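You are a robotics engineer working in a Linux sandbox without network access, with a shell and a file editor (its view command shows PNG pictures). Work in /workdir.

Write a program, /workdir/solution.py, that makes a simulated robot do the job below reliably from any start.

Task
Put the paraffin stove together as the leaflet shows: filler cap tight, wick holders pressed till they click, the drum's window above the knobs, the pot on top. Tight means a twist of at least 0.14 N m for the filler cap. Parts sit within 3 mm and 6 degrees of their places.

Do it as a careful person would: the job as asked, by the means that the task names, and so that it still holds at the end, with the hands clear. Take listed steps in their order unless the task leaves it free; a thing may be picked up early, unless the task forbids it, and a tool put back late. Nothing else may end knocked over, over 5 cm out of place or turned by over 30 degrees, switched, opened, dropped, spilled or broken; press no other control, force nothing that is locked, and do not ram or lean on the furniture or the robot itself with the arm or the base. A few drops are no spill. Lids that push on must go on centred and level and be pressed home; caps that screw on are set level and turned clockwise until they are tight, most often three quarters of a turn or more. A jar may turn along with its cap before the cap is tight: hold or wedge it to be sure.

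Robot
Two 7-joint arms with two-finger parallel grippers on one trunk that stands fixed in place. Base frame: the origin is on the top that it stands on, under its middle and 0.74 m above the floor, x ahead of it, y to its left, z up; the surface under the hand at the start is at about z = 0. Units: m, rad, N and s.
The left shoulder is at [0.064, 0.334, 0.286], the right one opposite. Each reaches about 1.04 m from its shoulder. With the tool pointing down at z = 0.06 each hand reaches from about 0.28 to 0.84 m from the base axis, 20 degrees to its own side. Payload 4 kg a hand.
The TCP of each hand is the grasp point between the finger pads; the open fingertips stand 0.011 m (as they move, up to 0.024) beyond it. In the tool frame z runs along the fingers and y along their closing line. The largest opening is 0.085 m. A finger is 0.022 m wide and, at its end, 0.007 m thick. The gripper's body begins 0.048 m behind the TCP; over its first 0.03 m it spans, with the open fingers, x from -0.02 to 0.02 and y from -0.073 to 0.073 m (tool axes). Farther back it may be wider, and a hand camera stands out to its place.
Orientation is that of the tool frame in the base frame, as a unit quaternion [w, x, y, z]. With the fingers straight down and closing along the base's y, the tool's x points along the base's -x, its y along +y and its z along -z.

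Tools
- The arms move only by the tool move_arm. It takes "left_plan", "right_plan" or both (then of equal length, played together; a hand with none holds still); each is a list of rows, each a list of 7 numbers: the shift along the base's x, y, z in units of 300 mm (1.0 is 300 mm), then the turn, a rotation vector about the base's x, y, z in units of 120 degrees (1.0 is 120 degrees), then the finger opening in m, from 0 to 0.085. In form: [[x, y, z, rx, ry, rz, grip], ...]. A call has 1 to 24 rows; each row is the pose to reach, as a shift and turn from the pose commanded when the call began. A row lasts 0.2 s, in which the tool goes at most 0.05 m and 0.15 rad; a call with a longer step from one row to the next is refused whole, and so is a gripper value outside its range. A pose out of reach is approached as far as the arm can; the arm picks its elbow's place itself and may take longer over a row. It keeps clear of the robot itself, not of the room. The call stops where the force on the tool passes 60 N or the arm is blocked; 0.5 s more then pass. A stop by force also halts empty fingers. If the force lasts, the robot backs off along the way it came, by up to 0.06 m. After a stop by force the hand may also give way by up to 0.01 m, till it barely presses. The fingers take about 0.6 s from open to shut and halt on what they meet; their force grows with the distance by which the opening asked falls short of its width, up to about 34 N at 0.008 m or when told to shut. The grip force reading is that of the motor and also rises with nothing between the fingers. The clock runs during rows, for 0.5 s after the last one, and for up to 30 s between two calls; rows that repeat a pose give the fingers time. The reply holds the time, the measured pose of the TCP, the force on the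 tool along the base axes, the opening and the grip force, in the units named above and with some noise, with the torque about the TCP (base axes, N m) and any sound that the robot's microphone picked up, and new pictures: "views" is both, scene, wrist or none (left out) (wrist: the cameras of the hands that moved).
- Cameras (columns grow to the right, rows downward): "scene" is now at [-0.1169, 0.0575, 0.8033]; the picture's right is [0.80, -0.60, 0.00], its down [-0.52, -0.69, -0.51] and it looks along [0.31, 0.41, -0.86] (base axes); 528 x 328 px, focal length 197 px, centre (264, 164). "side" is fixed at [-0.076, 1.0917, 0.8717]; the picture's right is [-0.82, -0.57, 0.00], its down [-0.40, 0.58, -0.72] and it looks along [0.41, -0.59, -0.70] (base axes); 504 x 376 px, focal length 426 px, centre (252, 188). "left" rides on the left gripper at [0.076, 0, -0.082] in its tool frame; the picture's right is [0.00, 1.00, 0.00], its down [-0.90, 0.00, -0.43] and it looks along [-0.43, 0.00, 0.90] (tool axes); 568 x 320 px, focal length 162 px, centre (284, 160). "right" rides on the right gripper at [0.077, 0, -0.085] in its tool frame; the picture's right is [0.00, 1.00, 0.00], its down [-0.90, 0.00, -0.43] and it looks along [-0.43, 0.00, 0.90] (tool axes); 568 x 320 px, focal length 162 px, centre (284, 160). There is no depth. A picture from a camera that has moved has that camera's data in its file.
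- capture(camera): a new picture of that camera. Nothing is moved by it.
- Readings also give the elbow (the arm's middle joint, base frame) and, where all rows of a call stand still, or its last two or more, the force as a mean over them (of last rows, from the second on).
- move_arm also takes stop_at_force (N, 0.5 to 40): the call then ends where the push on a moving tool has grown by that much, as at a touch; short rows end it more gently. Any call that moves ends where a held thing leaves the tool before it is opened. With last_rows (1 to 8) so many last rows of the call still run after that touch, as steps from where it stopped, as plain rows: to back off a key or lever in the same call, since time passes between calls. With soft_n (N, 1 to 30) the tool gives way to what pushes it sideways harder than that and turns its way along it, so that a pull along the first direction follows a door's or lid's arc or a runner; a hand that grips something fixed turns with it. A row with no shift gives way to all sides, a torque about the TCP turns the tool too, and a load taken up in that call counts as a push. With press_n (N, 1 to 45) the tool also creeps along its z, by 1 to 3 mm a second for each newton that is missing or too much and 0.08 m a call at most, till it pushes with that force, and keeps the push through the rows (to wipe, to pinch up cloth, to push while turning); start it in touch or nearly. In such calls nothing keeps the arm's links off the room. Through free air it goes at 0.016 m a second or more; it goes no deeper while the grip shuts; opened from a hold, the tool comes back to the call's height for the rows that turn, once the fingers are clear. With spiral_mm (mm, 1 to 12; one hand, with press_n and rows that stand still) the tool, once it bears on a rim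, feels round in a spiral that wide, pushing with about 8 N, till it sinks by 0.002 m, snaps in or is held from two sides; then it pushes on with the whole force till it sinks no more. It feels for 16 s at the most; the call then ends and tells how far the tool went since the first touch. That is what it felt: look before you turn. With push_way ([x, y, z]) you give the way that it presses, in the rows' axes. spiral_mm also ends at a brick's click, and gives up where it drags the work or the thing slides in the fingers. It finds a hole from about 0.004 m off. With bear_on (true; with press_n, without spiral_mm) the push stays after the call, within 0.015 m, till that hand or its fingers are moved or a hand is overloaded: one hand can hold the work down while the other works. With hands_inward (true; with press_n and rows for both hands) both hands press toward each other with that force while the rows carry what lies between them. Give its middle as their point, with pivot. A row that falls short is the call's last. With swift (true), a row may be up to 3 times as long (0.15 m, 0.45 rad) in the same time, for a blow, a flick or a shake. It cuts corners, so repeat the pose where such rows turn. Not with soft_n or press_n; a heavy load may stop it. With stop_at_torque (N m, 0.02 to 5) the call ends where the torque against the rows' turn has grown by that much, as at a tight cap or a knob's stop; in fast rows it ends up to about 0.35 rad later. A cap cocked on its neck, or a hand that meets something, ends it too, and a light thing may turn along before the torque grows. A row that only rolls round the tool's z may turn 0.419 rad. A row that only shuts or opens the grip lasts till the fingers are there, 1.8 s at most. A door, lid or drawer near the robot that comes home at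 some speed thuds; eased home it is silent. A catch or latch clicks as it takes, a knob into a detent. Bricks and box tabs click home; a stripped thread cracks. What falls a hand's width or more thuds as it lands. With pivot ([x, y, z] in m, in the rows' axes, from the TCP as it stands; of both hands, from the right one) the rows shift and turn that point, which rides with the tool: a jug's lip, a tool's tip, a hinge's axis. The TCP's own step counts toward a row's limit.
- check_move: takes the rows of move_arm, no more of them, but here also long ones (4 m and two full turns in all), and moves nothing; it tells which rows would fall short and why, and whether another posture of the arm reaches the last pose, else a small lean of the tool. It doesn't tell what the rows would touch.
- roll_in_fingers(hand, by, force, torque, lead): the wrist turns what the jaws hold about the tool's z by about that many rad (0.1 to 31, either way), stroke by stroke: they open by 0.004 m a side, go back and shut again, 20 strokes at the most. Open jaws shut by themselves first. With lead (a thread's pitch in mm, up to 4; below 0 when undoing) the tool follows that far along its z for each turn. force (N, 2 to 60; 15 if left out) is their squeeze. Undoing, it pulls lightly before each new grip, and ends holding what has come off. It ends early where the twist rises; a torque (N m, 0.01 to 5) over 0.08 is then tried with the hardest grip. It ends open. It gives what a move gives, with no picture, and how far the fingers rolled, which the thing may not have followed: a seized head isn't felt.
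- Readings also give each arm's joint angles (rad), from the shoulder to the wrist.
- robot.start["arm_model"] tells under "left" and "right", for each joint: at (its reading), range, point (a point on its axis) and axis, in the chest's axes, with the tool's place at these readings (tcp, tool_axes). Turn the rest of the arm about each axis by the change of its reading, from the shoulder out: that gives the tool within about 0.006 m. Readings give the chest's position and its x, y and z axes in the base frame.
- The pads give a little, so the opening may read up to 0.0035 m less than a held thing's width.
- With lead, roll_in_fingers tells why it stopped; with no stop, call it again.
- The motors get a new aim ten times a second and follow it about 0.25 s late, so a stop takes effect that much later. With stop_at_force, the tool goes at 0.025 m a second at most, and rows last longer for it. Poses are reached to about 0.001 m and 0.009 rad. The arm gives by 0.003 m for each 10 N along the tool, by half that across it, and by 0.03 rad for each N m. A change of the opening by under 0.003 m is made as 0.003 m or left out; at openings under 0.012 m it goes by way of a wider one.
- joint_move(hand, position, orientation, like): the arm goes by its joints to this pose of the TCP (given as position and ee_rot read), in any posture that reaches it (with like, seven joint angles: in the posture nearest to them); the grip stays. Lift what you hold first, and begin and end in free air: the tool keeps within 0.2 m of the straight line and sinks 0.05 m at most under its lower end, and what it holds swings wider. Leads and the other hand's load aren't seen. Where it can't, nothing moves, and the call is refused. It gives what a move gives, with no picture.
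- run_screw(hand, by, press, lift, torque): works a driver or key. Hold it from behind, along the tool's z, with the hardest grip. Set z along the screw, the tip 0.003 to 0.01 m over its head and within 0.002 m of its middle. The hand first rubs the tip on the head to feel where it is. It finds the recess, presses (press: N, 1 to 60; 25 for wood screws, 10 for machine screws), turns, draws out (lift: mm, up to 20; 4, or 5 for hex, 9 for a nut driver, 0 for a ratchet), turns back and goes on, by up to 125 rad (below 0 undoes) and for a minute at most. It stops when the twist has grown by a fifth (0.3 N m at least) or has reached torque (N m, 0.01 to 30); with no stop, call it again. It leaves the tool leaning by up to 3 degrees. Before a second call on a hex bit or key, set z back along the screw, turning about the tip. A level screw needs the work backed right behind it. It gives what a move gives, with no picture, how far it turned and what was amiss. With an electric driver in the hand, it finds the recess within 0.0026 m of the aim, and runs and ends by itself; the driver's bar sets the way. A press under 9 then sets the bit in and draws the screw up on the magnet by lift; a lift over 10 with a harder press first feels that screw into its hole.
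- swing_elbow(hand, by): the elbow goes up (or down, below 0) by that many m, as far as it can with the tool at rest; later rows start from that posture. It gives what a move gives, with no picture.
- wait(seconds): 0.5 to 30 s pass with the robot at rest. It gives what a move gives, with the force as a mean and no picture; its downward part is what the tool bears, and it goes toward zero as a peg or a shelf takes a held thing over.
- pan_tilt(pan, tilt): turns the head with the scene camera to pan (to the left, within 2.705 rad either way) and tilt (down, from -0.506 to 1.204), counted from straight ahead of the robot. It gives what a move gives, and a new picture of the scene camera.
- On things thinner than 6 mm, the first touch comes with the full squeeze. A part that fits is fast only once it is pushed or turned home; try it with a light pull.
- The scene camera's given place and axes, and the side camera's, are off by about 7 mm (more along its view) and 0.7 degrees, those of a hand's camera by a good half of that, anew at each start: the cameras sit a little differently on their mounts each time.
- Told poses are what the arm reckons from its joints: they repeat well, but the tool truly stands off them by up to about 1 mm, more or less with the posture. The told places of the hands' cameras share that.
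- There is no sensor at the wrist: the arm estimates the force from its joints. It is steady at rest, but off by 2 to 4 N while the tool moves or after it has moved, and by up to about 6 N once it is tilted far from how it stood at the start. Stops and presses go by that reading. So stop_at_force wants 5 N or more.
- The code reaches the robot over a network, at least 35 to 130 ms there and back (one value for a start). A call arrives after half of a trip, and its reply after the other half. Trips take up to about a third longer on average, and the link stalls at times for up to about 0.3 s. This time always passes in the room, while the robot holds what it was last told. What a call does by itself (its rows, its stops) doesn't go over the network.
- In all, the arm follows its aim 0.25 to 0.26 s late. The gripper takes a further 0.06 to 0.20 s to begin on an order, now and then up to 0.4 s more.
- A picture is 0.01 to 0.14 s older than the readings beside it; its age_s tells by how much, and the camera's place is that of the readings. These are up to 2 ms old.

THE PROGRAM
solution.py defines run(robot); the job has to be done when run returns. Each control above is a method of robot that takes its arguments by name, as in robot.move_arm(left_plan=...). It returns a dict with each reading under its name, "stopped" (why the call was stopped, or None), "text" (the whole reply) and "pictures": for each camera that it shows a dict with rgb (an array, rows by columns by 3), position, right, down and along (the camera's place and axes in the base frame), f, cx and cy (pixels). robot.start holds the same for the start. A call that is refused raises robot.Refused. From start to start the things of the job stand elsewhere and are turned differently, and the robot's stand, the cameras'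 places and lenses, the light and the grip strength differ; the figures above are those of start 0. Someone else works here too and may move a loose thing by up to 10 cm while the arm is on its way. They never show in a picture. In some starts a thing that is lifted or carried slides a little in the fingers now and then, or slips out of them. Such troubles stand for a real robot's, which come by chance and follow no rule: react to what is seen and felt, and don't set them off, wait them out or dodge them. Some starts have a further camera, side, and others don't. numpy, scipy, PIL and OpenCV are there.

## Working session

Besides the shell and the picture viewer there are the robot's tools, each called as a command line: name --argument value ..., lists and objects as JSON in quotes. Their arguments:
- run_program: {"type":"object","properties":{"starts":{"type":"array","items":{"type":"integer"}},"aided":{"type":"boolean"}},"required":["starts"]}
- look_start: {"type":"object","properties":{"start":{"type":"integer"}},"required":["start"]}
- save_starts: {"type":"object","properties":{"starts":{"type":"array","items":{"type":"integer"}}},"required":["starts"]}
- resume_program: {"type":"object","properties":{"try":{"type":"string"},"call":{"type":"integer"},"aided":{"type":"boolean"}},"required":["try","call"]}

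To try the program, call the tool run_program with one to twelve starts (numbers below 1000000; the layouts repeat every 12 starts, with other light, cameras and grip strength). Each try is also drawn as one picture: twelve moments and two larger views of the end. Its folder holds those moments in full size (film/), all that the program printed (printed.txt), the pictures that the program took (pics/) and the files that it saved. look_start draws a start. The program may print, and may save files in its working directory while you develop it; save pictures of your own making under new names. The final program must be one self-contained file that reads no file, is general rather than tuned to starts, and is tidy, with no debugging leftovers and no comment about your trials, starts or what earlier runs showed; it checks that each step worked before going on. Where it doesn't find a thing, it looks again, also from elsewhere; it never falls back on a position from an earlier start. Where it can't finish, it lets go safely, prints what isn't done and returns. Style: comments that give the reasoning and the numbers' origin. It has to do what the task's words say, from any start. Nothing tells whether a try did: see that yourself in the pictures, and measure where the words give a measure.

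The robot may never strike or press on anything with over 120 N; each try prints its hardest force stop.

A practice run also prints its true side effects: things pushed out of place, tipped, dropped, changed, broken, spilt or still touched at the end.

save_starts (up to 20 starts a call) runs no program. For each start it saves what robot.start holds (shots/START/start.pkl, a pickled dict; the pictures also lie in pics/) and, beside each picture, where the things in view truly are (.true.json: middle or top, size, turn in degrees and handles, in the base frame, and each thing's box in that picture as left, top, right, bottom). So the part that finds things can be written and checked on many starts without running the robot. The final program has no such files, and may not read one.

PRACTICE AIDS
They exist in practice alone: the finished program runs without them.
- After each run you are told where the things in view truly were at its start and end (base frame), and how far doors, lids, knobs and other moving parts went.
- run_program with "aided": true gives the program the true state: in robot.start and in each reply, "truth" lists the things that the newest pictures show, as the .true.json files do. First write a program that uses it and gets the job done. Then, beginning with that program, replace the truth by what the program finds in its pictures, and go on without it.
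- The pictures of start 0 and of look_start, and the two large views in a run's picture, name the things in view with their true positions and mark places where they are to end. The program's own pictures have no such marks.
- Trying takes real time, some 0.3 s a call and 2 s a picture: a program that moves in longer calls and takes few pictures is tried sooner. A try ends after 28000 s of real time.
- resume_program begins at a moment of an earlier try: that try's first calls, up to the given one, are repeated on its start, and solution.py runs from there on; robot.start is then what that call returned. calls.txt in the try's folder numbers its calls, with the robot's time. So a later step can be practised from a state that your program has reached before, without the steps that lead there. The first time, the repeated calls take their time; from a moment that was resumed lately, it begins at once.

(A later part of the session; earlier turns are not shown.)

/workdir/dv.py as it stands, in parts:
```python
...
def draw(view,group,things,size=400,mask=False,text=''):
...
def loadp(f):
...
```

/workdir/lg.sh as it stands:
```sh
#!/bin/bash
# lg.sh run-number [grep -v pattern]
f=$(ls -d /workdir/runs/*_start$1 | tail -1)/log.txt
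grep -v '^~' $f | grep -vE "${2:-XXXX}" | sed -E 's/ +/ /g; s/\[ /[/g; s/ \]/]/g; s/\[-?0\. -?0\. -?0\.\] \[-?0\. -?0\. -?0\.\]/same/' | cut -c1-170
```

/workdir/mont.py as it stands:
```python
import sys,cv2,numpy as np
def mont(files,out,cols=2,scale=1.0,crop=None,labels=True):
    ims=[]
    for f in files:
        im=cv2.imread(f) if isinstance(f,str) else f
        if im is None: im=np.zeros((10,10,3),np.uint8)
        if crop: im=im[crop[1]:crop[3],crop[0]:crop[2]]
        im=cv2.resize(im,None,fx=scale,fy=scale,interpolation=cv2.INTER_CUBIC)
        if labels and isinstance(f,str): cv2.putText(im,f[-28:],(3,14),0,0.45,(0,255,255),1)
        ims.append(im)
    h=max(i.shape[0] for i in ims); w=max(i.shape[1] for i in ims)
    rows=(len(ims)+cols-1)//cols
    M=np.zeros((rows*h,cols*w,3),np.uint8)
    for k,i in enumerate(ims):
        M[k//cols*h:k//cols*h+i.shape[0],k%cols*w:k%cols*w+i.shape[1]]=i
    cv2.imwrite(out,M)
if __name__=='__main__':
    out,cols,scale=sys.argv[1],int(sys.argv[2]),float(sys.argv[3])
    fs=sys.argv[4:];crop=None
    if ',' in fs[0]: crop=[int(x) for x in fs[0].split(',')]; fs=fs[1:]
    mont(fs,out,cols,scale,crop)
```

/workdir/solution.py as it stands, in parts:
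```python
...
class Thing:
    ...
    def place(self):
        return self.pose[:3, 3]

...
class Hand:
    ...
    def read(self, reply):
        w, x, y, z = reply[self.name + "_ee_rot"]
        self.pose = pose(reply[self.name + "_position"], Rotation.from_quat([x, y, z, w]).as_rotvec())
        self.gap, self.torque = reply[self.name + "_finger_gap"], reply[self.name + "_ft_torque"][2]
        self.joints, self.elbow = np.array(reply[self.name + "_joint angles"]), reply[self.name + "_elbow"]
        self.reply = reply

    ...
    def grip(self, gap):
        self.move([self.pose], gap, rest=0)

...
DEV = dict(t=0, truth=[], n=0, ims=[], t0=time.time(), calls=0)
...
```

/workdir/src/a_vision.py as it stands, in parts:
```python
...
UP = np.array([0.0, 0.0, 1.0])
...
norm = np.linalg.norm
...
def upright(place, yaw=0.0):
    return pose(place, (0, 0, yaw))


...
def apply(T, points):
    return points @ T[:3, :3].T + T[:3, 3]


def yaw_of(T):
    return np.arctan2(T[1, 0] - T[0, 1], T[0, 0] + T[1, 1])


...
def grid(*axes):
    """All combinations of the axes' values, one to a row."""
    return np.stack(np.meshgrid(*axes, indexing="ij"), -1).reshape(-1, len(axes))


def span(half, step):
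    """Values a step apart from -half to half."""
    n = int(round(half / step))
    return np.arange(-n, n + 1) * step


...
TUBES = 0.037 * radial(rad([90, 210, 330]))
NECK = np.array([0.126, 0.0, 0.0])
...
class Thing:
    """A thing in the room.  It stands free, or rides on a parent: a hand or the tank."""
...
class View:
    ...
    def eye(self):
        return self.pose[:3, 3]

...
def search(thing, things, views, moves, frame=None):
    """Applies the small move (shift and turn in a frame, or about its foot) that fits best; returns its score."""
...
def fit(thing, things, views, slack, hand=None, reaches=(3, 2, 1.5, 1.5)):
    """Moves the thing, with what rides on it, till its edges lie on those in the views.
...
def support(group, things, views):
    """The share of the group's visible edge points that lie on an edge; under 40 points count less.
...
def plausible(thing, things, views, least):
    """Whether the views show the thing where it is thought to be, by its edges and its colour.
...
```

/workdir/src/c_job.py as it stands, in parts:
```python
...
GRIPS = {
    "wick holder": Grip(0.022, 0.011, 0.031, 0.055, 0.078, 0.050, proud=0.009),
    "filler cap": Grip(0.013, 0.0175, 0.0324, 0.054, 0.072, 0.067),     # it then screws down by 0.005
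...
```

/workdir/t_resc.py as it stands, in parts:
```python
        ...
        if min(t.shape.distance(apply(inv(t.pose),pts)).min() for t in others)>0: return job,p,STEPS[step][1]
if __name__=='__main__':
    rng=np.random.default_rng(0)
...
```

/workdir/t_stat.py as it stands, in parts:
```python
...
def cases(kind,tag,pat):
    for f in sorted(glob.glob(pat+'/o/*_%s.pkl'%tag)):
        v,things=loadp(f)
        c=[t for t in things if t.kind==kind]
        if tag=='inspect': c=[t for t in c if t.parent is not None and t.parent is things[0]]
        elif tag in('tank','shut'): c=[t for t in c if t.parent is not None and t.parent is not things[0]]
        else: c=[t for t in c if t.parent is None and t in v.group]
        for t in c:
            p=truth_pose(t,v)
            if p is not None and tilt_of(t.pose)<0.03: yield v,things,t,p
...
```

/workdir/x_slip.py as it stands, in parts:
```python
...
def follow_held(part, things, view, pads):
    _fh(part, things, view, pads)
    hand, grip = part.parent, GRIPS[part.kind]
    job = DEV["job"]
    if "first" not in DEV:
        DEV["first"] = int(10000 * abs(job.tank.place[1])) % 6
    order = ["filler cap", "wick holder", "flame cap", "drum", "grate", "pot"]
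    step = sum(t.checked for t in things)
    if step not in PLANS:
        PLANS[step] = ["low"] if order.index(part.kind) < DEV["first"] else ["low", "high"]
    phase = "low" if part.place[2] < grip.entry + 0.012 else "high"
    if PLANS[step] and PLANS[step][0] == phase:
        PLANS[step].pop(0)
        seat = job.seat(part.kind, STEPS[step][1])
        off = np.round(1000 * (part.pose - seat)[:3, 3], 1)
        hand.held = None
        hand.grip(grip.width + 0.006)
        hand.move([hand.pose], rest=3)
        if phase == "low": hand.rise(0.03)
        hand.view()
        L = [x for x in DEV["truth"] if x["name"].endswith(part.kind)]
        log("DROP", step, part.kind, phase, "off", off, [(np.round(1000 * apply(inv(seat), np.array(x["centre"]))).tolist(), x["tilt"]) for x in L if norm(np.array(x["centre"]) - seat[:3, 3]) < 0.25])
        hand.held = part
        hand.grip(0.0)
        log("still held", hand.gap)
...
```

```bash
cd /workdir; ./lg.sh 9 | sed -n 1,14p; sed -i 's/proud=0.009/proud=0.018/' src/c_job.py
python3 - <<'E'
s=open('x_slip.py').read()
s=s.replace('''DEV["first"] = int(10000 * abs(job.tank.place[1])) % 6''','''DEV["first"] = [1, 2, 3, 4, 5, 6, 7, 8, 9, 4, 6][int(100000 * abs(job.tank.place[1])) % 11]''')
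s=s.replace('''PLANS[step] = ["low"] if order.index(part.kind) < DEV["first"] else ["low", "high"]''','''PLANS[step] = ["low"] * (step % 3 == DEV["first"] % 3 and step > 0) if step < DEV["first"] else ["low", "high"]''')
s=s.replace("hand.grip(grip.width + 0.006)","hand.grip(grip.width + 0.014)")
open('x_slip.py','w').write(s)
E
./build.sh dev; cat x_slip.py >> solution.py; python3 -m py_compile solution.py
```

```text
 45.3 c19 mount [0.072 -0.002 -0.0848] 0.74
 45.3 c19 trays [[0.37, 0.14], [0.42, 0.75]]
 54.0 c23 found wick holder [0.232 0.23 0.006] 0.6 T[-2.9 -1.6 0.]
 86.2 c34 track filler cap [0.258 0.034 0.006] moved [-1. 3.8] 0.58 T[-1. 1.4 -0.5]
 100.5 c43 hold [0.57, 0.66, 0.65] [-0.2 1.5 -0.] [-0.6 0.6 0.] T[-1.8 -1. 0.5] L[1.1 -0.3 20.4]
 100.5 c43 track tank [0.344 0.491 0.] moved [-2.1 -0.6] 0.76 T[-2. -0.8 0.] yaw 1.1
 108.5 c51 DROP 0 filler cap low off [-0. 0.3 11.] [([-1.0, 1.0, 11.0], 0)]
 109.7 c53 TROUBLE the filler cap slipped out of the fingers T[-1.3 -0.4 -67.5]
 131.6 c62 on stove filler cap [0.4 0.6 1.5] 0.64 T[-0.7 -0.2 1.]
 131.6 c62 LOS True
 144.6 c72 move l [0.355 0.364 0.165] err [0.7 -1.6 0.6] F [-0.1, -0.2, 0.4] gap 0.0152 q [0.1 0.2 0.2 2.2 -0. 0.8 0.1] dq 0.20 stopped in row 6 (left hand): the held thi
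 144.6 c73 TROUBLE the filler cap slipped out of the fingers T[1.5 1.2 -67.5]
 164.4 c81 track tank [0.343 0.488 0.] moved [-0.9 -2.9] 0.9 T[-1.4 -0.3 0.] yaw 1.8
 164.4 c81 on stove filler cap [-2.7 -3. 1.5] 0.63 T[-0.7 -0.3 1.]
2108 solution.py
```

run_program --starts '[0,1,2,4,5,6,8,9]' --aided true

```text
start 0: the program ran to its end; ended at 770 s after 465 calls; force stops 0; side effects: none; picture: runs/044_start0/film.png
truly, at the start (base frame, m): stove tank middle [0.342, 0.464, 0.039], turned -102.0 degrees; flame cap middle [0.311, 0.225, 0.034], turned -93.0 degrees; flame cap middle [0.307, 0.156, 0.034], turned -93.0 degrees; flame cap middle [0.303, 0.086, 0.034], turned -93.0 degrees; stove drum middle [0.426, 0.844, 0.061], turned -38.0 degrees; pot grate middle [0.291, 0.737, 0.017], turned -88.0 degrees; stone dizi pot middle [0.405, 0.108, 0.06], turned -93.0 degrees; wick holder middle [0.236, 0.229, 0.024], turned -93.0 degrees; wick holder middle [0.232, 0.16, 0.024], turned -93.0 degrees; wick holder middle [0.229, 0.09, 0.024], turned -93.0 degrees; filler cap middle [0.26, 0.031, 0.017], turned -93.0 degrees; right stove tray middle [0.361, 0.129, 0.007], turned -93.0 degrees; yellow t-shirt middle [0.201, -0.159, 0.033], its own corners (two of the hem, then the upper outer ends) [[0.137, -0.154, 0.001], [0.175, -0.164, 0.001], [0.226, -0.252, 0.001], [0.151, -0.08, 0.001]], the middle of its top edge [0.298, -0.175, 0.002], 22% lying open; stove leaflet middle [0.662, 0.355, 0.133], turned -89.0 degrees
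truly, at the end (base frame, m): stove tank middle [0.342, 0.464, 0.039], turned -102.0 degrees; flame cap middle [0.331, 0.467, 0.083], turned -42.0 degrees; flame cap middle [0.345, 0.528, 0.085], turned -23.0 degrees; flame cap middle [0.392, 0.487, 0.083], turned -25.0 degrees; stove drum middle [0.363, 0.481, 0.112], turned -99.0 degrees; pot grate middle [0.291, 0.737, 0.017], turned -88.0 degrees; stone dizi pot middle [0.405, 0.108, 0.06], turned -93.0 degrees; wick holder middle [0.331, 0.467, 0.068], turned -58.0 degrees; wick holder middle [0.392, 0.486, 0.068], turned -66.0 degrees; wick holder middle [0.345, 0.53, 0.068], turned 10.0 degrees; filler cap middle [0.329, 0.371, 0.073], turned 155.0 degrees; stove leaflet middle [0.662, 0.355, 0.133], turned -89.0 degrees; left stove tray middle [0.38, 0.79, 0.007], turned -88.0 degrees; folded red t-shirt middle [0.151, -0.54, 0.01], turned -91.0 degrees; right stove tray middle [0.361, 0.129, 0.007], turned -93.0 degrees
Trying again: the wick holder slipped out of the fingers.
Trying again: the flame cap slipped out of the fingers.
Trying again: the flame cap slipped out of the fingers.
Trying again: the flame cap slipped out of the fingers.
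Trying again: the flame cap slipped out of the fingers.
Trying again: the drum slipped out of the fingers.
Trying again: the drum slipped out of the fingers.

start 1: the program ran to its end; ended at 903 s after 542 calls; force stops 0; side effects: none; picture: runs/044_start1/film.png
truly, at the start (base frame, m): stove tank middle [0.307, 0.464, 0.039], turned -95.0 degrees; flame cap middle [0.301, 0.219, 0.034], turned -89.0 degrees; flame cap middle [0.302, 0.149, 0.034], turned -89.0 degrees; flame cap middle [0.303, 0.079, 0.034], turned -89.0 degrees; stove drum middle [0.392, 0.842, 0.061], turned -33.0 degrees; pot grate middle [0.268, 0.723, 0.017], turned -83.0 degrees; stone dizi pot middle [0.403, 0.108, 0.06], turned -89.0 degrees; wick holder middle [0.226, 0.218, 0.024], turned -89.0 degrees; wick holder middle [0.227, 0.148, 0.024], turned -89.0 degrees; wick holder middle [0.228, 0.078, 0.024], turned -89.0 degrees; filler cap middle [0.264, 0.021, 0.017], turned -89.0 degrees; stove leaflet middle [0.66, 0.4, 0.133], turned -91.0 degrees; right stove tray middle [0.358, 0.126, 0.007], turned -89.0 degrees; left stove tray middle [0.351, 0.785, 0.007], turned -83.0 degrees; yellow t-shirt middle [0.201, -0.159, 0.033], its own corners (two of the hem, then the upper outer ends) [[0.137, -0.154, 0.001], [0.175, -0.164, 0.001], [0.226, -0.252, 0.001], [0.151, -0.08, 0.001]], the middle of its top edge [0.298, -0.175, 0.002], 22% lying open
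truly, at the end (base frame, m): stove tank middle [0.306, 0.463, 0.039], turned -95.0 degrees; flame cap middle [0.295, 0.465, 0.083], turned -30.0 degrees; flame cap middle [0.301, 0.529, 0.083], turned -9.0 degrees; flame cap middle [0.352, 0.492, 0.083], turned -14.0 degrees; stove drum middle [0.319, 0.49, 0.11], turned -96.0 degrees; pot grate middle [0.268, 0.723, 0.017], turned -83.0 degrees; stone dizi pot middle [0.403, 0.108, 0.06], turned -89.0 degrees; wick holder middle [0.295, 0.465, 0.068], turned -17.0 degrees; wick holder middle [0.301, 0.529, 0.068], turned 26.0 degrees; wick holder middle [0.353, 0.493, 0.068], turned 29.0 degrees; filler cap middle [0.306, 0.37, 0.073], turned 156.0 degrees; left stove tray middle [0.351, 0.785, 0.007], turned -83.0 degrees; stove leaflet middle [0.66, 0.4, 0.133], turned -91.0 degrees; folded red t-shirt middle [0.151, -0.54, 0.01], turned -91.0 degrees
Trying again: the wick holder slipped out of the fingers.
Trying again: the wick holder slipped out of the fingers.
Trying again: the flame cap slipped out of the fingers.
Trying again: the flame cap slipped out of the fingers.
Trying again: the flame cap slipped out of the fingers.
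Trying again: the flame cap slipped out of the fingers.
Trying again: the flame cap slipped out of the fingers.
Trying again: the flame cap slipped out of the fingers.
Trying again: the drum slipped out of the fingers.
Trying again: the drum slipped out of the fingers.

start 2: the program ran to its end; ended at 1354 s after 834 calls; force stops 0; side effects: none; picture: runs/044_start2/film.png
truly, at the start (base frame, m): stove tank middle [0.266, 0.004, 0.039], turned -106.0 degrees; flame cap middle [0.273, -0.226, 0.034], turned -92.0 degrees; flame cap middle [0.27, -0.295, 0.034], turned -92.0 degrees; flame cap middle [0.268, -0.365, 0.034], turned -92.0 degrees; stove drum middle [0.378, 0.405, 0.061], turned -44.0 degrees; pot grate middle [0.232, 0.313, 0.017], turned -94.0 degrees; stone dizi pot middle [0.369, -0.341, 0.06], turned -92.0 degrees; wick holder middle [0.198, -0.223, 0.024], turned -92.0 degrees; wick holder middle [0.196, -0.293, 0.024], turned -92.0 degrees; wick holder middle [0.193, -0.362, 0.024], turned -92.0 degrees; filler cap middle [0.226, -0.421, 0.017], turned -92.0 degrees; stove leaflet middle [0.629, -0.036, 0.133], turned -90.0 degrees; right stove tray middle [0.325, -0.32, 0.007], turned -92.0 degrees; yellow t-shirt middle [0.152, -0.609, 0.033], its own corners (two of the hem, then the upper outer ends) [[0.087, -0.604, 0.001], [0.125, -0.613, 0.001], [0.176, -0.702, 0.001], [0.102, -0.53, 0.001]], the middle of its top edge [0.248, -0.625, 0.002], 22% lying open
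truly, at the end (base frame, m): stove tank middle [0.266, 0.003, 0.039], turned -106.0 degrees; flame cap middle [0.274, 0.069, 0.083], turned -63.0 degrees; flame cap middle [0.317, 0.023, 0.083], turned -76.0 degrees; flame cap middle [0.256, 0.008, 0.083], turned -135.0 degrees; stove drum middle [0.282, 0.032, 0.105], turned -105.0 degrees; pot grate middle [0.282, 0.032, 0.162], turned -106.0 degrees; stone dizi pot middle [0.281, 0.032, 0.227], turned -29.0 degrees; wick holder middle [0.318, 0.023, 0.068], turned -124.0 degrees; wick holder middle [0.273, 0.069, 0.068], turned -111.0 degrees; wick holder middle [0.255, 0.007, 0.068], turned 117.0 degrees; filler cap middle [0.247, -0.088, 0.073], turned -178.0 degrees; yellow t-shirt middle [0.152, -0.609, 0.033], its own corners (two of the hem, then the upper outer ends) [[0.087, -0.604, 0.001], [0.125, -0.613, 0.001], [0.176, -0.702, 0.001], [0.102, -0.53, 0.001]], the middle of its top edge [0.248, -0.625, 0.002], 22% lying open
Trying again: the wick holder slipped out of the fingers.
Trying again: the wick holder slipped out of the fingers.
Trying again: the wick holder slipped out of the fingers.
Trying again: the wick holder slipped out of the fingers.
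Trying again: the wick holder slipped out of the fingers.
Trying again: the wick holder slipped out of the fingers.
Trying again: the flame cap slipped out of the fingers.
Trying again: the flame cap slipped out of the fingers.
Trying again: the flame cap slipped out of the fingers.
Trying again: the flame cap slipped out of the fingers.
Trying again: the flame cap slipped out of the fingers.
Trying again: the flame cap slipped out of the fingers.
Trying again: the drum slipped out of the fingers.
Trying again: the drum slipped out of the fingers.
Trying again: the grate slipped out of the fingers.
Trying again: the grate slipped out of the fingers.
Trying again: the pot slipped out of the fingers.
Trying again: the pot slipped out of the fingers.
The stove is together.

start 4: the program ran to its end; ended at 1099 s after 695 calls; force stops 0; side effects: none; picture: runs/044_start4/film.png
truly, at the start (base frame, m): stove tank middle [0.51, 0.004, 0.039], turned 169.0 degrees; flame cap middle [0.294, 0.035, 0.034], turned -179.0 degrees; flame cap middle [0.224, 0.034, 0.034], turned -179.0 degrees; flame cap middle [0.155, 0.032, 0.034], turned -179.0 degrees; stove drum middle [0.884, -0.12, 0.061], turned -143.0 degrees; pot grate middle [0.814, 0.038, 0.017], turned 167.0 degrees; stone dizi pot middle [0.185, -0.067, 0.06], turned -179.0 degrees; wick holder middle [0.293, 0.11, 0.024], turned -179.0 degrees; wick holder middle [0.223, 0.108, 0.024], turned -179.0 degrees; wick holder middle [0.153, 0.107, 0.024], turned -179.0 degrees; filler cap middle [0.096, 0.071, 0.017], turned -179.0 degrees; stove leaflet middle [0.41, -0.328, 0.133], turned -180.0 degrees; right stove tray middle [0.202, -0.022, 0.007], turned -179.0 degrees
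truly, at the end (base frame, m): stove tank middle [0.508, -0.081, 0.039], turned 170.0 degrees; flame cap middle [0.534, -0.129, 0.083], turned 159.0 degrees; flame cap middle [0.574, -0.08, 0.083], turned 137.0 degrees; flame cap middle [0.512, -0.07, 0.083], turned 128.0 degrees; stove drum middle [0.539, -0.093, 0.105], turned 171.0 degrees; pot grate middle [0.539, -0.093, 0.162], turned 170.0 degrees; stone dizi pot middle [0.539, -0.093, 0.227], turned 138.0 degrees; wick holder middle [0.533, -0.13, 0.068], turned 152.0 degrees; wick holder middle [0.574, -0.081, 0.068], turned 139.0 degrees; wick holder middle [0.511, -0.07, 0.068], turned 81.0 degrees; filler cap middle [0.415, -0.073, 0.073], turned 22.0 degrees
Trying again: the wick holder slipped out of the fingers.
Trying again: the flame cap slipped out of the fingers.
Trying again: the flame cap slipped out of the fingers.
Trying again: the flame cap slipped out of the fingers.
Trying again: the flame cap slipped out of the fingers.
Trying again: the flame cap slipped out of the fingers.
Trying again: the flame cap slipped out of the fingers.
Trying again: the drum slipped out of the fingers.
Trying again: the drum slipped out of the fingers.
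Trying again: the grate slipped out of the fingers.
Trying again: the grate slipped out of the fingers.
Trying again: the pot slipped out of the fingers.
Trying again: the pot slipped out of the fingers.
The stove is together.

start 5: the program ran to its end; ended at 1204 s after 750 calls; force stops 0; side effects: none; picture: runs/044_start5/film.png
truly, at the start (base frame, m): stove tank middle [0.31, 0.429, 0.039], turned -92.0 degrees; flame cap middle [0.302, 0.175, 0.034], turned -93.0 degrees; flame cap middle [0.297, 0.105, 0.034], turned -93.0 degrees; flame cap middle [0.293, 0.035, 0.034], turned -93.0 degrees; stove drum middle [0.409, 0.788, 0.061], turned -36.0 degrees; pot grate middle [0.278, 0.676, 0.017], turned -86.0 degrees; stone dizi pot middle [0.395, 0.057, 0.06], turned -93.0 degrees; wick holder middle [0.227, 0.179, 0.024], turned -93.0 degrees; wick holder middle [0.223, 0.109, 0.024], turned -93.0 degrees; wick holder middle [0.218, 0.04, 0.024], turned -93.0 degrees; filler cap middle [0.25, -0.02, 0.017], turned -93.0 degrees; right stove tray middle [0.351, 0.079, 0.007], turned -93.0 degrees; left stove tray middle [0.364, 0.733, 0.007], turned -86.0 degrees; stove leaflet middle [0.659, 0.352, 0.133], turned -88.0 degrees; yellow t-shirt middle [0.201, -0.209, 0.033], its own corners (two of the hem, then the upper outer ends) [[0.137, -0.204, 0.001], [0.175, -0.214, 0.001], [0.226, -0.302, 0.001], [0.151, -0.13, 0.001]], the middle of its top edge [0.298, -0.225, 0.002], 22% lying open
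truly, at the end (base frame, m): stove tank middle [0.308, 0.429, 0.039], turned -93.0 degrees; flame cap middle [0.355, 0.46, 0.083], turned -36.0 degrees; flame cap middle [0.298, 0.431, 0.083], turned -33.0 degrees; flame cap middle [0.299, 0.495, 0.083], turned -25.0 degrees; stove drum middle [0.318, 0.461, 0.105], turned -95.0 degrees; pot grate middle [0.318, 0.461, 0.162], turned -93.0 degrees; stone dizi pot middle [0.319, 0.462, 0.227], turned -31.0 degrees; wick holder middle [0.354, 0.46, 0.068], turned -57.0 degrees; wick holder middle [0.297, 0.431, 0.068], turned -16.0 degrees; wick holder middle [0.301, 0.495, 0.068], turned 44.0 degrees; filler cap middle [0.311, 0.336, 0.073], turned 142.0 degrees; left stove tray middle [0.364, 0.733, 0.007], turned -86.0 degrees; folded red t-shirt middle [0.151, -0.59, 0.01], turned -91.0 degrees
Trying again: the wick holder slipped out of the fingers.
Trying again: the wick holder slipped out of the fingers.
Trying again: the wick holder slipped out of the fingers.
Trying again: the wick holder slipped out of the fingers.
Trying again: the flame cap slipped out of the fingers.
Trying again: the flame cap slipped out of the fingers.
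Trying again: the flame cap slipped out of the fingers.
Trying again: the flame cap slipped out of the fingers.
Trying again: the flame cap slipped out of the fingers.
Trying again: the flame cap slipped out of the fingers.
Trying again: the drum slipped out of the fingers.
Trying again: the drum slipped out of the fingers.
Trying again: the grate slipped out of the fingers.
Trying again: the grate slipped out of the fingers.
Trying again: the pot slipped out of the fingers.
Trying again: the pot slipped out of the fingers.
The stove is together.

start 6: the program ran to its end; ended at 941 s after 573 calls; force stops 0; side effects: none; picture: runs/044_start6/film.png
truly, at the start (base frame, m): stove tank middle [0.301, 0.457, 0.039], turned -80.0 degrees; flame cap middle [0.307, 0.218, 0.034], turned -87.0 degrees; flame cap middle [0.311, 0.148, 0.034], turned -87.0 degrees; flame cap middle [0.314, 0.078, 0.034], turned -87.0 degrees; stove drum middle [0.453, 0.824, 0.061], turned -43.0 degrees; pot grate middle [0.311, 0.727, 0.017], turned -93.0 degrees; stone dizi pot middle [0.413, 0.111, 0.06], turned -87.0 degrees; wick holder middle [0.232, 0.214, 0.024], turned -87.0 degrees; wick holder middle [0.236, 0.144, 0.024], turned -87.0 degrees; wick holder middle [0.239, 0.075, 0.024], turned -87.0 degrees; filler cap middle [0.277, 0.019, 0.017], turned -87.0 degrees; left stove tray middle [0.403, 0.774, 0.007], turned -93.0 degrees; right stove tray middle [0.367, 0.128, 0.007], turned -87.0 degrees; stove leaflet middle [0.666, 0.396, 0.133], turned -91.0 degrees; yellow t-shirt middle [0.201, -0.159, 0.033], its own corners (two of the hem, then the upper outer ends) [[0.137, -0.154, 0.001], [0.175, -0.164, 0.001], [0.226, -0.252, 0.001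], [0.151, -0.08, 0.001]], the middle of its top edge [0.298, -0.175, 0.002], 22% lying open
truly, at the end (base frame, m): stove tank middle [0.302, 0.456, 0.039], turned -79.0 degrees; flame cap middle [0.291, 0.456, 0.083], turned -44.0 degrees; flame cap middle [0.278, 0.517, 0.083], turned -6.0 degrees; flame cap middle [0.34, 0.497, 0.083], turned -16.0 degrees; stove drum middle [0.302, 0.49, 0.105], turned -79.0 degrees; pot grate middle [0.302, 0.49, 0.162], turned -140.0 degrees; stone dizi pot middle [0.302, 0.49, 0.227], turned -26.0 degrees; wick holder middle [0.291, 0.455, 0.068], turned -37.0 degrees; wick holder middle [0.339, 0.497, 0.068], turned -46.0 degrees; wick holder middle [0.279, 0.518, 0.068], turned 25.0 degrees; filler cap middle [0.326, 0.366, 0.073], turned 151.0 degrees; left stove tray middle [0.403, 0.774, 0.007], turned -93.0 degrees; folded red t-shirt middle [0.151, -0.54, 0.01], turned -91.0 degrees
Trying again: the wick holder slipped out of the fingers.
Trying again: the flame cap slipped out of the fingers.
Trying again: the flame cap slipped out of the fingers.
Trying again: the drum slipped out of the fingers.
Trying again: the drum slipped out of the fingers.
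Trying again: the grate slipped out of the fingers.
Trying again: the grate slipped out of the fingers.
Trying again: the pot slipped out of the fingers.
Trying again: the pot slipped out of the fingers.
The stove is together.

start 8: the program ran to its end; ended at 965 s after 572 calls; force stops 0; side effects: none; picture: runs/044_start8/film.png
truly, at the start (base frame, m): stove tank middle [0.359, 0.449, 0.039], turned -83.0 degrees; flame cap middle [0.309, 0.223, 0.034], turned -96.0 degrees; flame cap middle [0.302, 0.154, 0.034], turned -96.0 degrees; flame cap middle [0.295, 0.084, 0.034], turned -96.0 degrees; stove drum middle [0.403, 0.867, 0.061], turned -28.0 degrees; pot grate middle [0.291, 0.737, 0.017], turned -78.0 degrees; stone dizi pot middle [0.397, 0.102, 0.06], turned -96.0 degrees; wick holder middle [0.234, 0.23, 0.024], turned -96.0 degrees; wick holder middle [0.227, 0.161, 0.024], turned -96.0 degrees; wick holder middle [0.22, 0.091, 0.024], turned -96.0 degrees; filler cap middle [0.25, 0.031, 0.017], turned -96.0 degrees; right stove tray middle [0.354, 0.125, 0.007], turned -96.0 degrees; yellow t-shirt middle [0.202, -0.159, 0.033], its own corners (two of the hem, then the upper outer ends) [[0.137, -0.154, 0.001], [0.175, -0.163, 0.001], [0.226, -0.252, 0.001], [0.152, -0.08, 0.001]], the middle of its top edge [0.298, -0.175, 0.002], 22% lying open; left stove tray middle [0.368, 0.806, 0.007], turned -78.0 degrees; stove leaflet middle [0.673, 0.355, 0.133], turned -89.0 degrees
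truly, at the end (base frame, m): stove tank middle [0.359, 0.449, 0.039], turned -83.0 degrees; flame cap middle [0.348, 0.448, 0.083], turned -52.0 degrees; flame cap middle [0.34, 0.512, 0.083], turned -28.0 degrees; flame cap middle [0.399, 0.488, 0.083], turned -23.0 degrees; stove drum middle [0.362, 0.483, 0.105], turned -82.0 degrees; pot grate middle [0.363, 0.484, 0.162], turned -83.0 degrees; stone dizi pot middle [0.361, 0.484, 0.227], turned -37.0 degrees; wick holder middle [0.348, 0.448, 0.068], turned -175.0 degrees; wick holder middle [0.399, 0.487, 0.068], turned -49.0 degrees; wick holder middle [0.339, 0.512, 0.068], turned 18.0 degrees; filler cap middle [0.378, 0.358, 0.073], turned 152.0 degrees; left stove tray middle [0.368, 0.806, 0.007], turned -78.0 degrees; folded red t-shirt middle [0.151, -0.54, 0.01], turned -91.0 degrees
Trying again: the wick holder slipped out of the fingers.
Trying again: the flame cap slipped out of the fingers.
Trying again: the flame cap slipped out of the fingers.
Trying again: the drum slipped out of the fingers.
Trying again: the drum slipped out of the fingers.
Trying again: the grate slipped out of the fingers.
Trying again: the grate slipped out of the fingers.
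Trying again: the pot slipped out of the fingers.
Trying again: the pot slipped out of the fingers.
The stove is together.

start 9: the program ran to its end; ended at 408 s after 231 calls; force stops 0; side effects: none; picture: runs/044_start9/film.png
truly, at the start (base frame, m): stove tank middle [0.342, 0.458, 0.039], turned -86.0 degrees; flame cap middle [0.31, 0.228, 0.034], turned -93.0 degrees; flame cap middle [0.306, 0.158, 0.034], turned -93.0 degrees; flame cap middle [0.302, 0.089, 0.034], turned -93.0 degrees; stove drum middle [0.407, 0.821, 0.061], turned -41.0 degrees; pot grate middle [0.267, 0.72, 0.017], turned -91.0 degrees; stone dizi pot middle [0.404, 0.111, 0.06], turned -93.0 degrees; wick holder middle [0.235, 0.232, 0.024], turned -93.0 degrees; wick holder middle [0.231, 0.162, 0.024], turned -93.0 degrees; wick holder middle [0.228, 0.092, 0.024], turned -93.0 degrees; filler cap middle [0.259, 0.033, 0.017], turned -93.0 degrees; right stove tray middle [0.36, 0.132, 0.007], turned -93.0 degrees; yellow t-shirt middle [0.201, -0.159, 0.033], its own corners (two of the hem, then the upper outer ends) [[0.137, -0.154, 0.001], [0.175, -0.164, 0.001], [0.226, -0.252, 0.001], [0.151, -0.08, 0.001]], the middle of its top edge [0.298, -0.175, 0.002], 22% lying open; stove leaflet middle [0.676, 0.413, 0.133], turned -93.0 degrees
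truly, at the end (base frame, m): stove tank middle [0.342, 0.457, 0.039], turned -86.0 degrees; flame cap middle [0.31, 0.228, 0.034], turned -93.0 degrees; flame cap middle [0.306, 0.158, 0.034], turned -93.0 degrees; flame cap middle [0.302, 0.089, 0.034], turned -93.0 degrees; stove drum middle [0.407, 0.821, 0.061], turned -41.0 degrees; pot grate middle [0.267, 0.72, 0.017], turned -91.0 degrees; stone dizi pot middle [0.404, 0.111, 0.06], turned -93.0 degrees; wick holder middle [0.237, 0.232, 0.024], turned -89.0 degrees; wick holder middle [0.384, 0.494, 0.068], turned -47.0 degrees; wick holder middle [0.326, 0.521, 0.068], turned 17.0 degrees; filler cap middle [0.357, 0.365, 0.073], turned 148.0 degrees; right stove tray middle [0.36, 0.132, 0.007], turned -93.0 degrees; yellow t-shirt middle [0.201, -0.159, 0.033], its own corners (two of the hem, then the upper outer ends) [[0.137, -0.154, 0.001], [0.175, -0.164, 0.001], [0.226, -0.252, 0.001], [0.151, -0.08, 0.001]], the middle of its top edge [0.298, -0.175, 0.002], 22% lying open; folded red t-shirt middle [0.151, -0.54, 0.01], turned -91.0 degrees
Trying again: the wick holder slipped out of the fingers.
Trying again: the wick holder has come askew in the fingers.
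```

```bash
cd /workdir; for s in 0 1 2 4 5 6 8 9; do ./lg.sh $s | grep -E "on stove|LOS F" | sed "s/^/s$s/" ; done | awk '{ok=0} /LOS False/{print; next} {n=split($0,a,"] "); split(a[2],b," "); if (b[1]<0.62) print; c[$5]++} END{for(k in c) print k,c[k]}' | cut -c1-130; ./lg.sh 9 | tail -14 | cut -c1-200; ./lg.sh 0 | tail -5;  ./lg.sh 1 | tail -5; ./lg.sh 4 | grep -E "track tank|LOST" | head
```

```text
s0 770.0 c465 on stove drum [1.2 -3.3 2.6] 0.26 T[-5.2 9.7 -4.4] yaw -3.5 tilt 6
s0 770.0 c465 LOS False
s1 385.2 c215 on stove wick holder [-1.3 1.3 18.6] 0.59 T[-1.1 0.5 0.6] tilt 3
s1 903.1 c542 on stove drum [1.9 -3.4 5.4] 0.42 T[-1.1 1.8 0.4] yaw 2.3 tilt 4
s1 903.1 c542 LOS False
s2 304.8 c163 on stove wick holder [-0.3 -1.6 18.9] 0.56 T[-0.3 -1.5 0.9] tilt 4
s2 349.7 c187 on stove wick holder [-0.5 -1.2 18.9] 0.61 T[-0.5 -0.5 0.9] tilt 2
s2 467.3 c255 on stove wick holder [-0. -2.6 18.5] 0.56 T[-0.6 -0.9 0.5] tilt 5
s2 506.9 c278 on stove wick holder [2. -2.5 19.2] 0.58 T[1.2 -0.7 1.2] tilt 5
s2 589.5 c332 on stove wick holder [1.3 -2.4 18.9] 0.59 T[0.7 0.4 0.9] tilt 4
s8 390.4 c203 on stove wick holder [1.4 -2.4 18.8] 0.6 T[0. -0.5 0.8] tilt 5
s9 337.2 c184 on stove wick holder [-0.8 1. 19.8] 0.56 T[-0.7 0. 1.8] tilt 2
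s9 408.3 c231 LOS False
stove 83
 257.0 c134 other wick holder [0.5 1.4] T[-1.1 0.1 0.]
 272.0 c143 hold [0.39, 0.53, 0.38, 0.38] [-0.8 0.4 0.1] [0.5 -0. -0.1] T[-1.8 -1. -0.1] L[2.1 -0.3 14.3]
 293.1 c156 other flame cap [-0.1 1.2] T[0.4 0.4 -0.9]
 293.1 c156 other wick holder [0.9 1.1] T[-2.7 0.6 0.]
 318.2 c175 DROP 2 wick holder low off [0.2 0.2 33.9] [([32.0, 55.0, 18.0], 0), ([-1.0, 0.0, 36.0], 2)]
 319.4 c177 TROUBLE the wick holder slipped out of the fingers T[-0.3 -0.9 -68.] tilt 2
 337.2 c184 on stove wick holder [-0.8 1. 19.8] 0.56 T[-0.7 0. 1.8] tilt 2
 337.2 c184 LOS True
 353.4 c196 hold [0.62, 0.7, 0.8] [-2.2 0.6 1.7] [0.3 -2. -0.1] T[1.6 -1. 0.3] tilt 2 L[0.1 -0.1 16.8]
 390.4 c220 hold [0.64, 0.6, 0.57, 0.46] same T[-0.9 -1.7 -0.6] L[2.1 0.1 13.4]
 394.3 c224 hold [0.41, 0.38, 0.16, 0.24] same T[-0.8 -1.9 -0.4] L[2.2 -0.1 13.6]
 408.3 c231 TROUBLE the wick holder has come askew in the fingers T[-2.3 -0.8 0.]
 408.3 c231 LOS False
 408.3 c231 END real 316 s, cpu 37 s
 747.1 c454 DROP 7 drum high off [1.8 0.1 89.3] [([11.0, 9.0, 62.0], 6)]
 748.3 c456 TROUBLE the drum slipped out of the fingers T[-5.5 12.9 -57.] yaw -3.2 tilt 6
 770.0 c465 on stove drum [1.2 -3.3 2.6] 0.26 T[-5.2 9.7 -4.4] yaw -3.5 tilt 6
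 770.0 c465 LOS False
 770.0 c465 END real 583 s, cpu 64 s
 880.4 c532 DROP 7 drum high off [1. 0. 89.9] [([5.0, 4.0, 60.0], 4)]
 881.5 c534 TROUBLE the drum slipped out of the fingers T[-2.1 5. -55.] yaw 0.6 tilt 4
 903.1 c542 on stove drum [1.9 -3.4 5.4] 0.42 T[-1.1 1.8 0.4] yaw 2.3 tilt 4
 903.1 c542 LOS False
 903.1 c542 END real 718 s, cpu 78 s
```

```bash
cd /workdir; cat dv.py; sed -n 1,30p t_stray.py; ls runs/044_start9/o | tail -6
```

```text
"dev helpers for the vision module"
import pickle,glob,sys
DEV={}
exec(open('/workdir/src/a_vision.py').read())
from mont import mont
class H:
    def __init__(s,mount): s.mount=mount; s.calibrated=True
def rd_pose(rd,h):
    q=rd[h+'_ee_rot'];T=np.eye(4);T[:3,:3]=Rotation.from_quat(q[1:]+q[:1]).as_matrix();T[:3,3]=rd[h+'_position'];return T
def loadv(pat,hand):
    out=[]
    for f in sorted(glob.glob(pat)):
        d=pickle.load(open(f,'rb'));h='left' if '_left_' in f else 'right'
        hand.pose=rd_pose(d['read'],h);hand.gap=d['read'][h+'_finger_gap']
        if hand.mount is None: hand.mount=inv(hand.pose)@told_pose(d['pic'])
        v=View(d['pic'],hand);v.name=f;v.raw=d['pic']['rgb'];out.append(v)
    return out
def draw(view,group,things,size=400,mask=False,text=''):
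    e=Edges(view,group,things)
    if len(e.points)==0 : return np.zeros((size,size,3),np.uint8)
    lo,hi=e.pixels.min(0),e.pixels.max(0);c=(lo+hi)/2;half=max((hi-lo).max()/2*1.15+6,20);s=size/2/half
    M=np.array([[s,0,size/2-s*c[0]],[0,s,size/2-s*c[1]]])
    src=np.clip(255*(view.rgb/255)**0.8,0,255)
    if mask: src=src+(1-view.open[...,None])*np.array([0,0,70])
    im=np.ascontiguousarray(np.clip(cv2.warpAffine(src,M,(size,size),flags=cv2.INTER_CUBIC),0,255).astype(np.uint8)[:,:,::-1])
    o,g=e.match(2.5)
    for u,a,b in zip(e.pixels,o,g):
        p=M@np.r_[u,1];cv2.circle(im,tuple(np.round(p*16).astype(int)),16,(0,0,255) if abs(a)<0.9 and b>7 else (255,0,255),-1,cv2.LINE_AA,4)
    cv2.putText(im,text,(3,14),0,0.45,(0,255,255),1)
    return im
def loadp(f):
    "a view and the things from a dev-run pickle"
    d=pickle.load(open(f,'rb'));v=View.__new__(View)
    v.rgb=d['rgb'].astype(np.float32);v.f=d['f'];v.centre=d['centre'];v.base=d['base'];v.open=d['open'].astype(np.float32);v.masks={}
    h=H(d['mount']);h.pose=d['base'];h.gap=d['gap'];v.hand=h;v.truth=d['truth'];v.name=f
    things=[Thing(k,T) for k,T,_,_ in d['things']]
    for t,(k,T,p,g) in zip(things,d['things']):
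        if p=='tank': t.attach(things[0])
        if p=='hand': t.attach(h)
    v.group=[t for t,x in zip(things,d['things']) if x[3]]
    return v,things
np.set_printoptions(suppress=True,linewidth=200,precision=4,legacy='1.25')
import sys,json,glob,numpy as np,cv2,types,time,os
os.chdir('/tmp'); src=open('/workdir/solution.py').read(); M=types.ModuleType('m'); exec(src,M.__dict__); globals().update({k:v for k,v in M.__dict__.items() if not k.startswith('__')})
from PIL import Image
def V(p):
    d=json.load(open(p[:-4]+'.json')); d['rgb']=np.array(Image.open(p).convert('RGB')); v=View(d)
    if 'scene' not in p and 'side' not in p: v.open[190:,130:440]=0; v.open[260:,60:510]=0
    return v
r='/workdir/runs/039_start3/pics/'
room=Room([])
ps=sorted(glob.glob(r+'*.png'),key=lambda p:int(os.path.basename(p).split('_')[0]))
room.carve([V(p) for p in ps[:24]])
tank=Thing('tank',upright((0.353,0.501,0),rad(-80))); room.things+=[tank,Thing('drum',pose((0,0,.05)),tank),Thing('grate',pose((0,0,.151)),tank)]
room.carve([])
views=[V(r+'774_left.png'),V(r+'776_left.png')]
pot=Thing('pot',np.eye(4)); size=pot.shape.radius
for stray in (False,True):
    S=room.patches('dark',TRAY_FLOOR+size,2*size,views,30,stray); print(stray,np.round(S[:,:2],2).tolist())
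for spot in S[:3]:
    pot.pose=pose(spot); a=stand(pot,room.things,views); b=find_fallen(pot,room.things+[pot],views,spot)
    print(spot,a,b,np.round(pot.middle,3),np.degrees(pot.tilt),support([pot],room.things+[pot],views))
046_wickholder.jpg
046_wickholder.pkl
047_tank.jpg
047_tank.pkl
048_trouble.jpg
048_trouble.pkl
```

```bash
cd /workdir; cat > t_land.py <<'E'
from dv import *
import os,time
from multiprocessing import Pool
SEAT={"wick holder":0.068,"filler cap":0.067,"flame cap":0.055,"drum":0.05,"grate":0.151,"pot":0.173}
STEPS = ([("filler cap", NECK)] + [(kind, tube) for kind in ("wick holder", "flame cap") for tube in TUBES] + [(kind, np.zeros(3)) for kind in ("drum", "grate", "pot")])
def groups(pat,tag):
    out=[]
    for r in sorted(glob.glob(pat)):
        fs=sorted(glob.glob(r+'/o/*_%s.pkl'%tag)); cur=[]
        for f in fs:
            n=int(os.path.basename(f)[:3])
            if cur and n!=cur[-1][0]+1: out.append([x[1] for x in cur]); cur=[]
            cur.append((n,f))
        if cur: out.append([x[1] for x in cur])
    return out
def method(part,things,views,m):
    if m==0: fit(part,things,views,[0.003,0.003,0.003,0,0,0.03*part.turns])
    if m==1:
        search(part,things,views,grid(*[span(0.014,0.001)]*2,[0],[0],[0],[0]))
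        fit(part,things,views,[0.004,0.004,0.004,0.05,0.05,0.03*part.turns],reaches=(6,4,3,2,1.5,1.5))
    if m==2:
        fit(part,things,views,[0.004,0.004,0.004,0.05,0.05,0.03*part.turns],reaches=(8,6,4,3,2,1.5,1.5))
    if m==3:
        fit(part,things,views,[0.003,0.003,0.003,0.04,0.04,0.03*part.turns],reaches=(12,8,5,3,2,1.5,1.5) if part.kind=='drum' else (4,3,2,1.5,1.5))
def one(g):
    L=[loadp(f) for f in g]; views=[v for v,_ in L]; things=L[0][1]
    part=things[-1]; tank=things[0]
    for t in things: t.checked=t.parent is tank
    kind,where=STEPS[sum(t.checked for t in things)]; assert kind==part.kind
    T0=upright(apply(tank.pose,where+SEAT[kind]*UP),yaw_of(part.pose)); res=[]
    X=[x for x in views[-1].truth if x['name'].endswith(kind)]
    for m in range(4):
        part.pose=T0; method(part,things,views,m)
        x=min(X,key=lambda x:norm(part.middle-x['centre']))
        res.append((support([part],things,views),1000*norm(part.middle-x['centre']),np.degrees(part.tilt),x['tilt'],plausible(part,things,views,0.0)))
    # negatives: the next step's part on its (empty) seat, with this one seated
    neg=[]
    i=sum(t.checked for t in things)+1
    if i<10 and res[0][1]<4:
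        k,w=STEPS[i]
        part.pose=T0; method(part,things,views,0)
        p=Thing(k,np.eye(4))
        for m in range(4):
            p.pose=upright(apply(tank.pose,w+SEAT[k]*UP),yaw_of(tank.pose)); method(p,things+[p],views,m)
            neg.append((k,support([p],things+[p],views),plausible(p,things+[p],views,0.0)))
    return g[0],kind,res,neg
if __name__=='__main__':
    R=Pool(8).map(one,groups('runs/04[34]_*','onstove'))
    for kind in SEAT:
        A=np.array([r for _,k,r,_ in R if k==kind],float)
        ok=A[:,:,1].min(1)<10
        for m in range(4):
            N=[n[m][1] for *_,n in R if n and n[m][0]==kind]
            print(kind,m,len(A),'sup min %.2f med %.2f err max %.1f tilterr %.1f'%(A[ok,m,0].min(),np.median(A[ok,m,0]),A[ok,m,1].max(),np.abs(A[ok,m,2]-A[ok,m,3]).max()),'colour',A[ok,m,4].all(),'miss',A[~ok,m,0].round(2),'neg max %.2f'%max(N+[0]), 'negcol',sum(n[m][2] for *_,n in R if n and n[m][0]==kind),len(N))
E
nproc; python3 t_land.py
```

```text
2
wick holder 0 26 sup min 0.54 med 0.62 err max 2.0 tilterr 5.0 colour True miss [] neg max 0.22 negcol 0 28
wick holder 1 26 sup min 0.61 med 0.68 err max 2.0 tilterr 1.0 colour True miss [] neg max 0.29 negcol 1 28
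wick holder 2 26 sup min 0.60 med 0.68 err max 2.0 tilterr 0.9 colour True miss [] neg max 0.25 negcol 8 28
wick holder 3 26 sup min 0.60 med 0.68 err max 2.0 tilterr 1.1 colour True miss [] neg max 0.22 negcol 0 28
filler cap 0 12 sup min 0.62 med 0.66 err max 1.3 tilterr 0.0 colour True miss [0.26 0.2 ] neg max 0.00 negcol 0 0
filler cap 1 12 sup min 0.64 med 0.67 err max 1.4 tilterr 2.3 colour True miss [0.29 0.25] neg max 0.00 negcol 0 0
filler cap 2 12 sup min 0.64 med 0.67 err max 1.4 tilterr 2.2 colour True miss [0.31 0.28] neg max 0.00 negcol 0 0
filler cap 3 12 sup min 0.64 med 0.68 err max 1.3 tilterr 1.9 colour True miss [0.28 0.21] neg max 0.00 negcol 0 0
flame cap 0 32 sup min 0.66 med 0.75 err max 2.4 tilterr 0.0 colour True miss [] neg max 0.36 negcol 0 26
flame cap 1 32 sup min 0.67 med 0.76 err max 2.3 tilterr 1.1 colour True miss [] neg max 0.38 negcol 2 26
flame cap 2 32 sup min 0.68 med 0.76 err max 2.3 tilterr 1.1 colour True miss [] neg max 0.39 negcol 0 26
flame cap 3 32 sup min 0.68 med 0.76 err max 2.3 tilterr 1.1 colour True miss [] neg max 0.38 negcol 0 26
drum 0 14 sup min 0.26 med 0.85 err max 11.8 tilterr 6.0 colour True miss [] neg max 0.14 negcol 14 14
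drum 1 14 sup min 0.71 med 0.86 err max 1.1 tilterr 0.5 colour True miss [] neg max 0.16 negcol 14 14
drum 2 14 sup min 0.41 med 0.86 err max 3.2 tilterr 4.5 colour True miss [] neg max 0.17 negcol 14 14
drum 3 14 sup min 0.71 med 0.86 err max 1.1 tilterr 0.5 colour True miss [] neg max 0.16 negcol 14 14
grate 0 10 sup min 0.79 med 0.80 err max 1.5 tilterr 0.0 colour True miss [] neg max 0.27 negcol 0 13
grate 1 10 sup min 0.79 med 0.81 err max 1.5 tilterr 0.7 colour True miss [] neg max 0.31 negcol 0 13
grate 2 10 sup min 0.79 med 0.81 err max 1.5 tilterr 0.7 colour True miss [] neg max 0.27 negcol 1 13
grate 3 10 sup min 0.79 med 0.81 err max 1.5 tilterr 0.7 colour True miss [] neg max 0.27 negcol 0 13
pot 0 10 sup min 0.77 med 0.81 err max 1.5 tilterr 0.0 colour True miss [] neg max 0.24 negcol 7 10
pot 1 10 sup min 0.74 med 0.81 err max 1.5 tilterr 0.6 colour True miss [] neg max 0.31 negcol 7 10
pot 2 10 sup min 0.74 med 0.81 err max 1.5 tilterr 0.7 colour True miss [] neg max 0.26 negcol 5 10
pot 3 10 sup min 0.74 med 0.81 err max 1.5 tilterr 0.7 colour True miss [] neg max 0.25 negcol 7 10
```

```bash
cd /workdir; python3 - <<'E'
from dv import *
ims=[]
for n in ('046_wickholder','047_tank'):
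  pass
import os
fs=sorted(glob.glob('runs/044_start9/o/*tank.pkl'))[-2:]
for f in fs:
    v,things=loadp(f); p=[t for t in things if isinstance(t.parent,H)][0]
    ims.append(draw(v,[p],things,380,text='%.2f'%support([p],things,[v])))
    ims.append(draw(v,[p],things,380)*0+cv2.resize(np.clip(v.rgb[100:220,224:344,::-1],0,255).astype(np.uint8),(380,380),interpolation=cv2.INTER_CUBIC))
cv2.imwrite('/tmp/m.png',np.hstack(ims))
E
grep -l "askew" runs/*/printed.txt
```

```text
runs/044_start9/printed.txtTraceback (most recent call last):
  File "<stdin>", line 8, in <module>
IndexError: list index out of range
```

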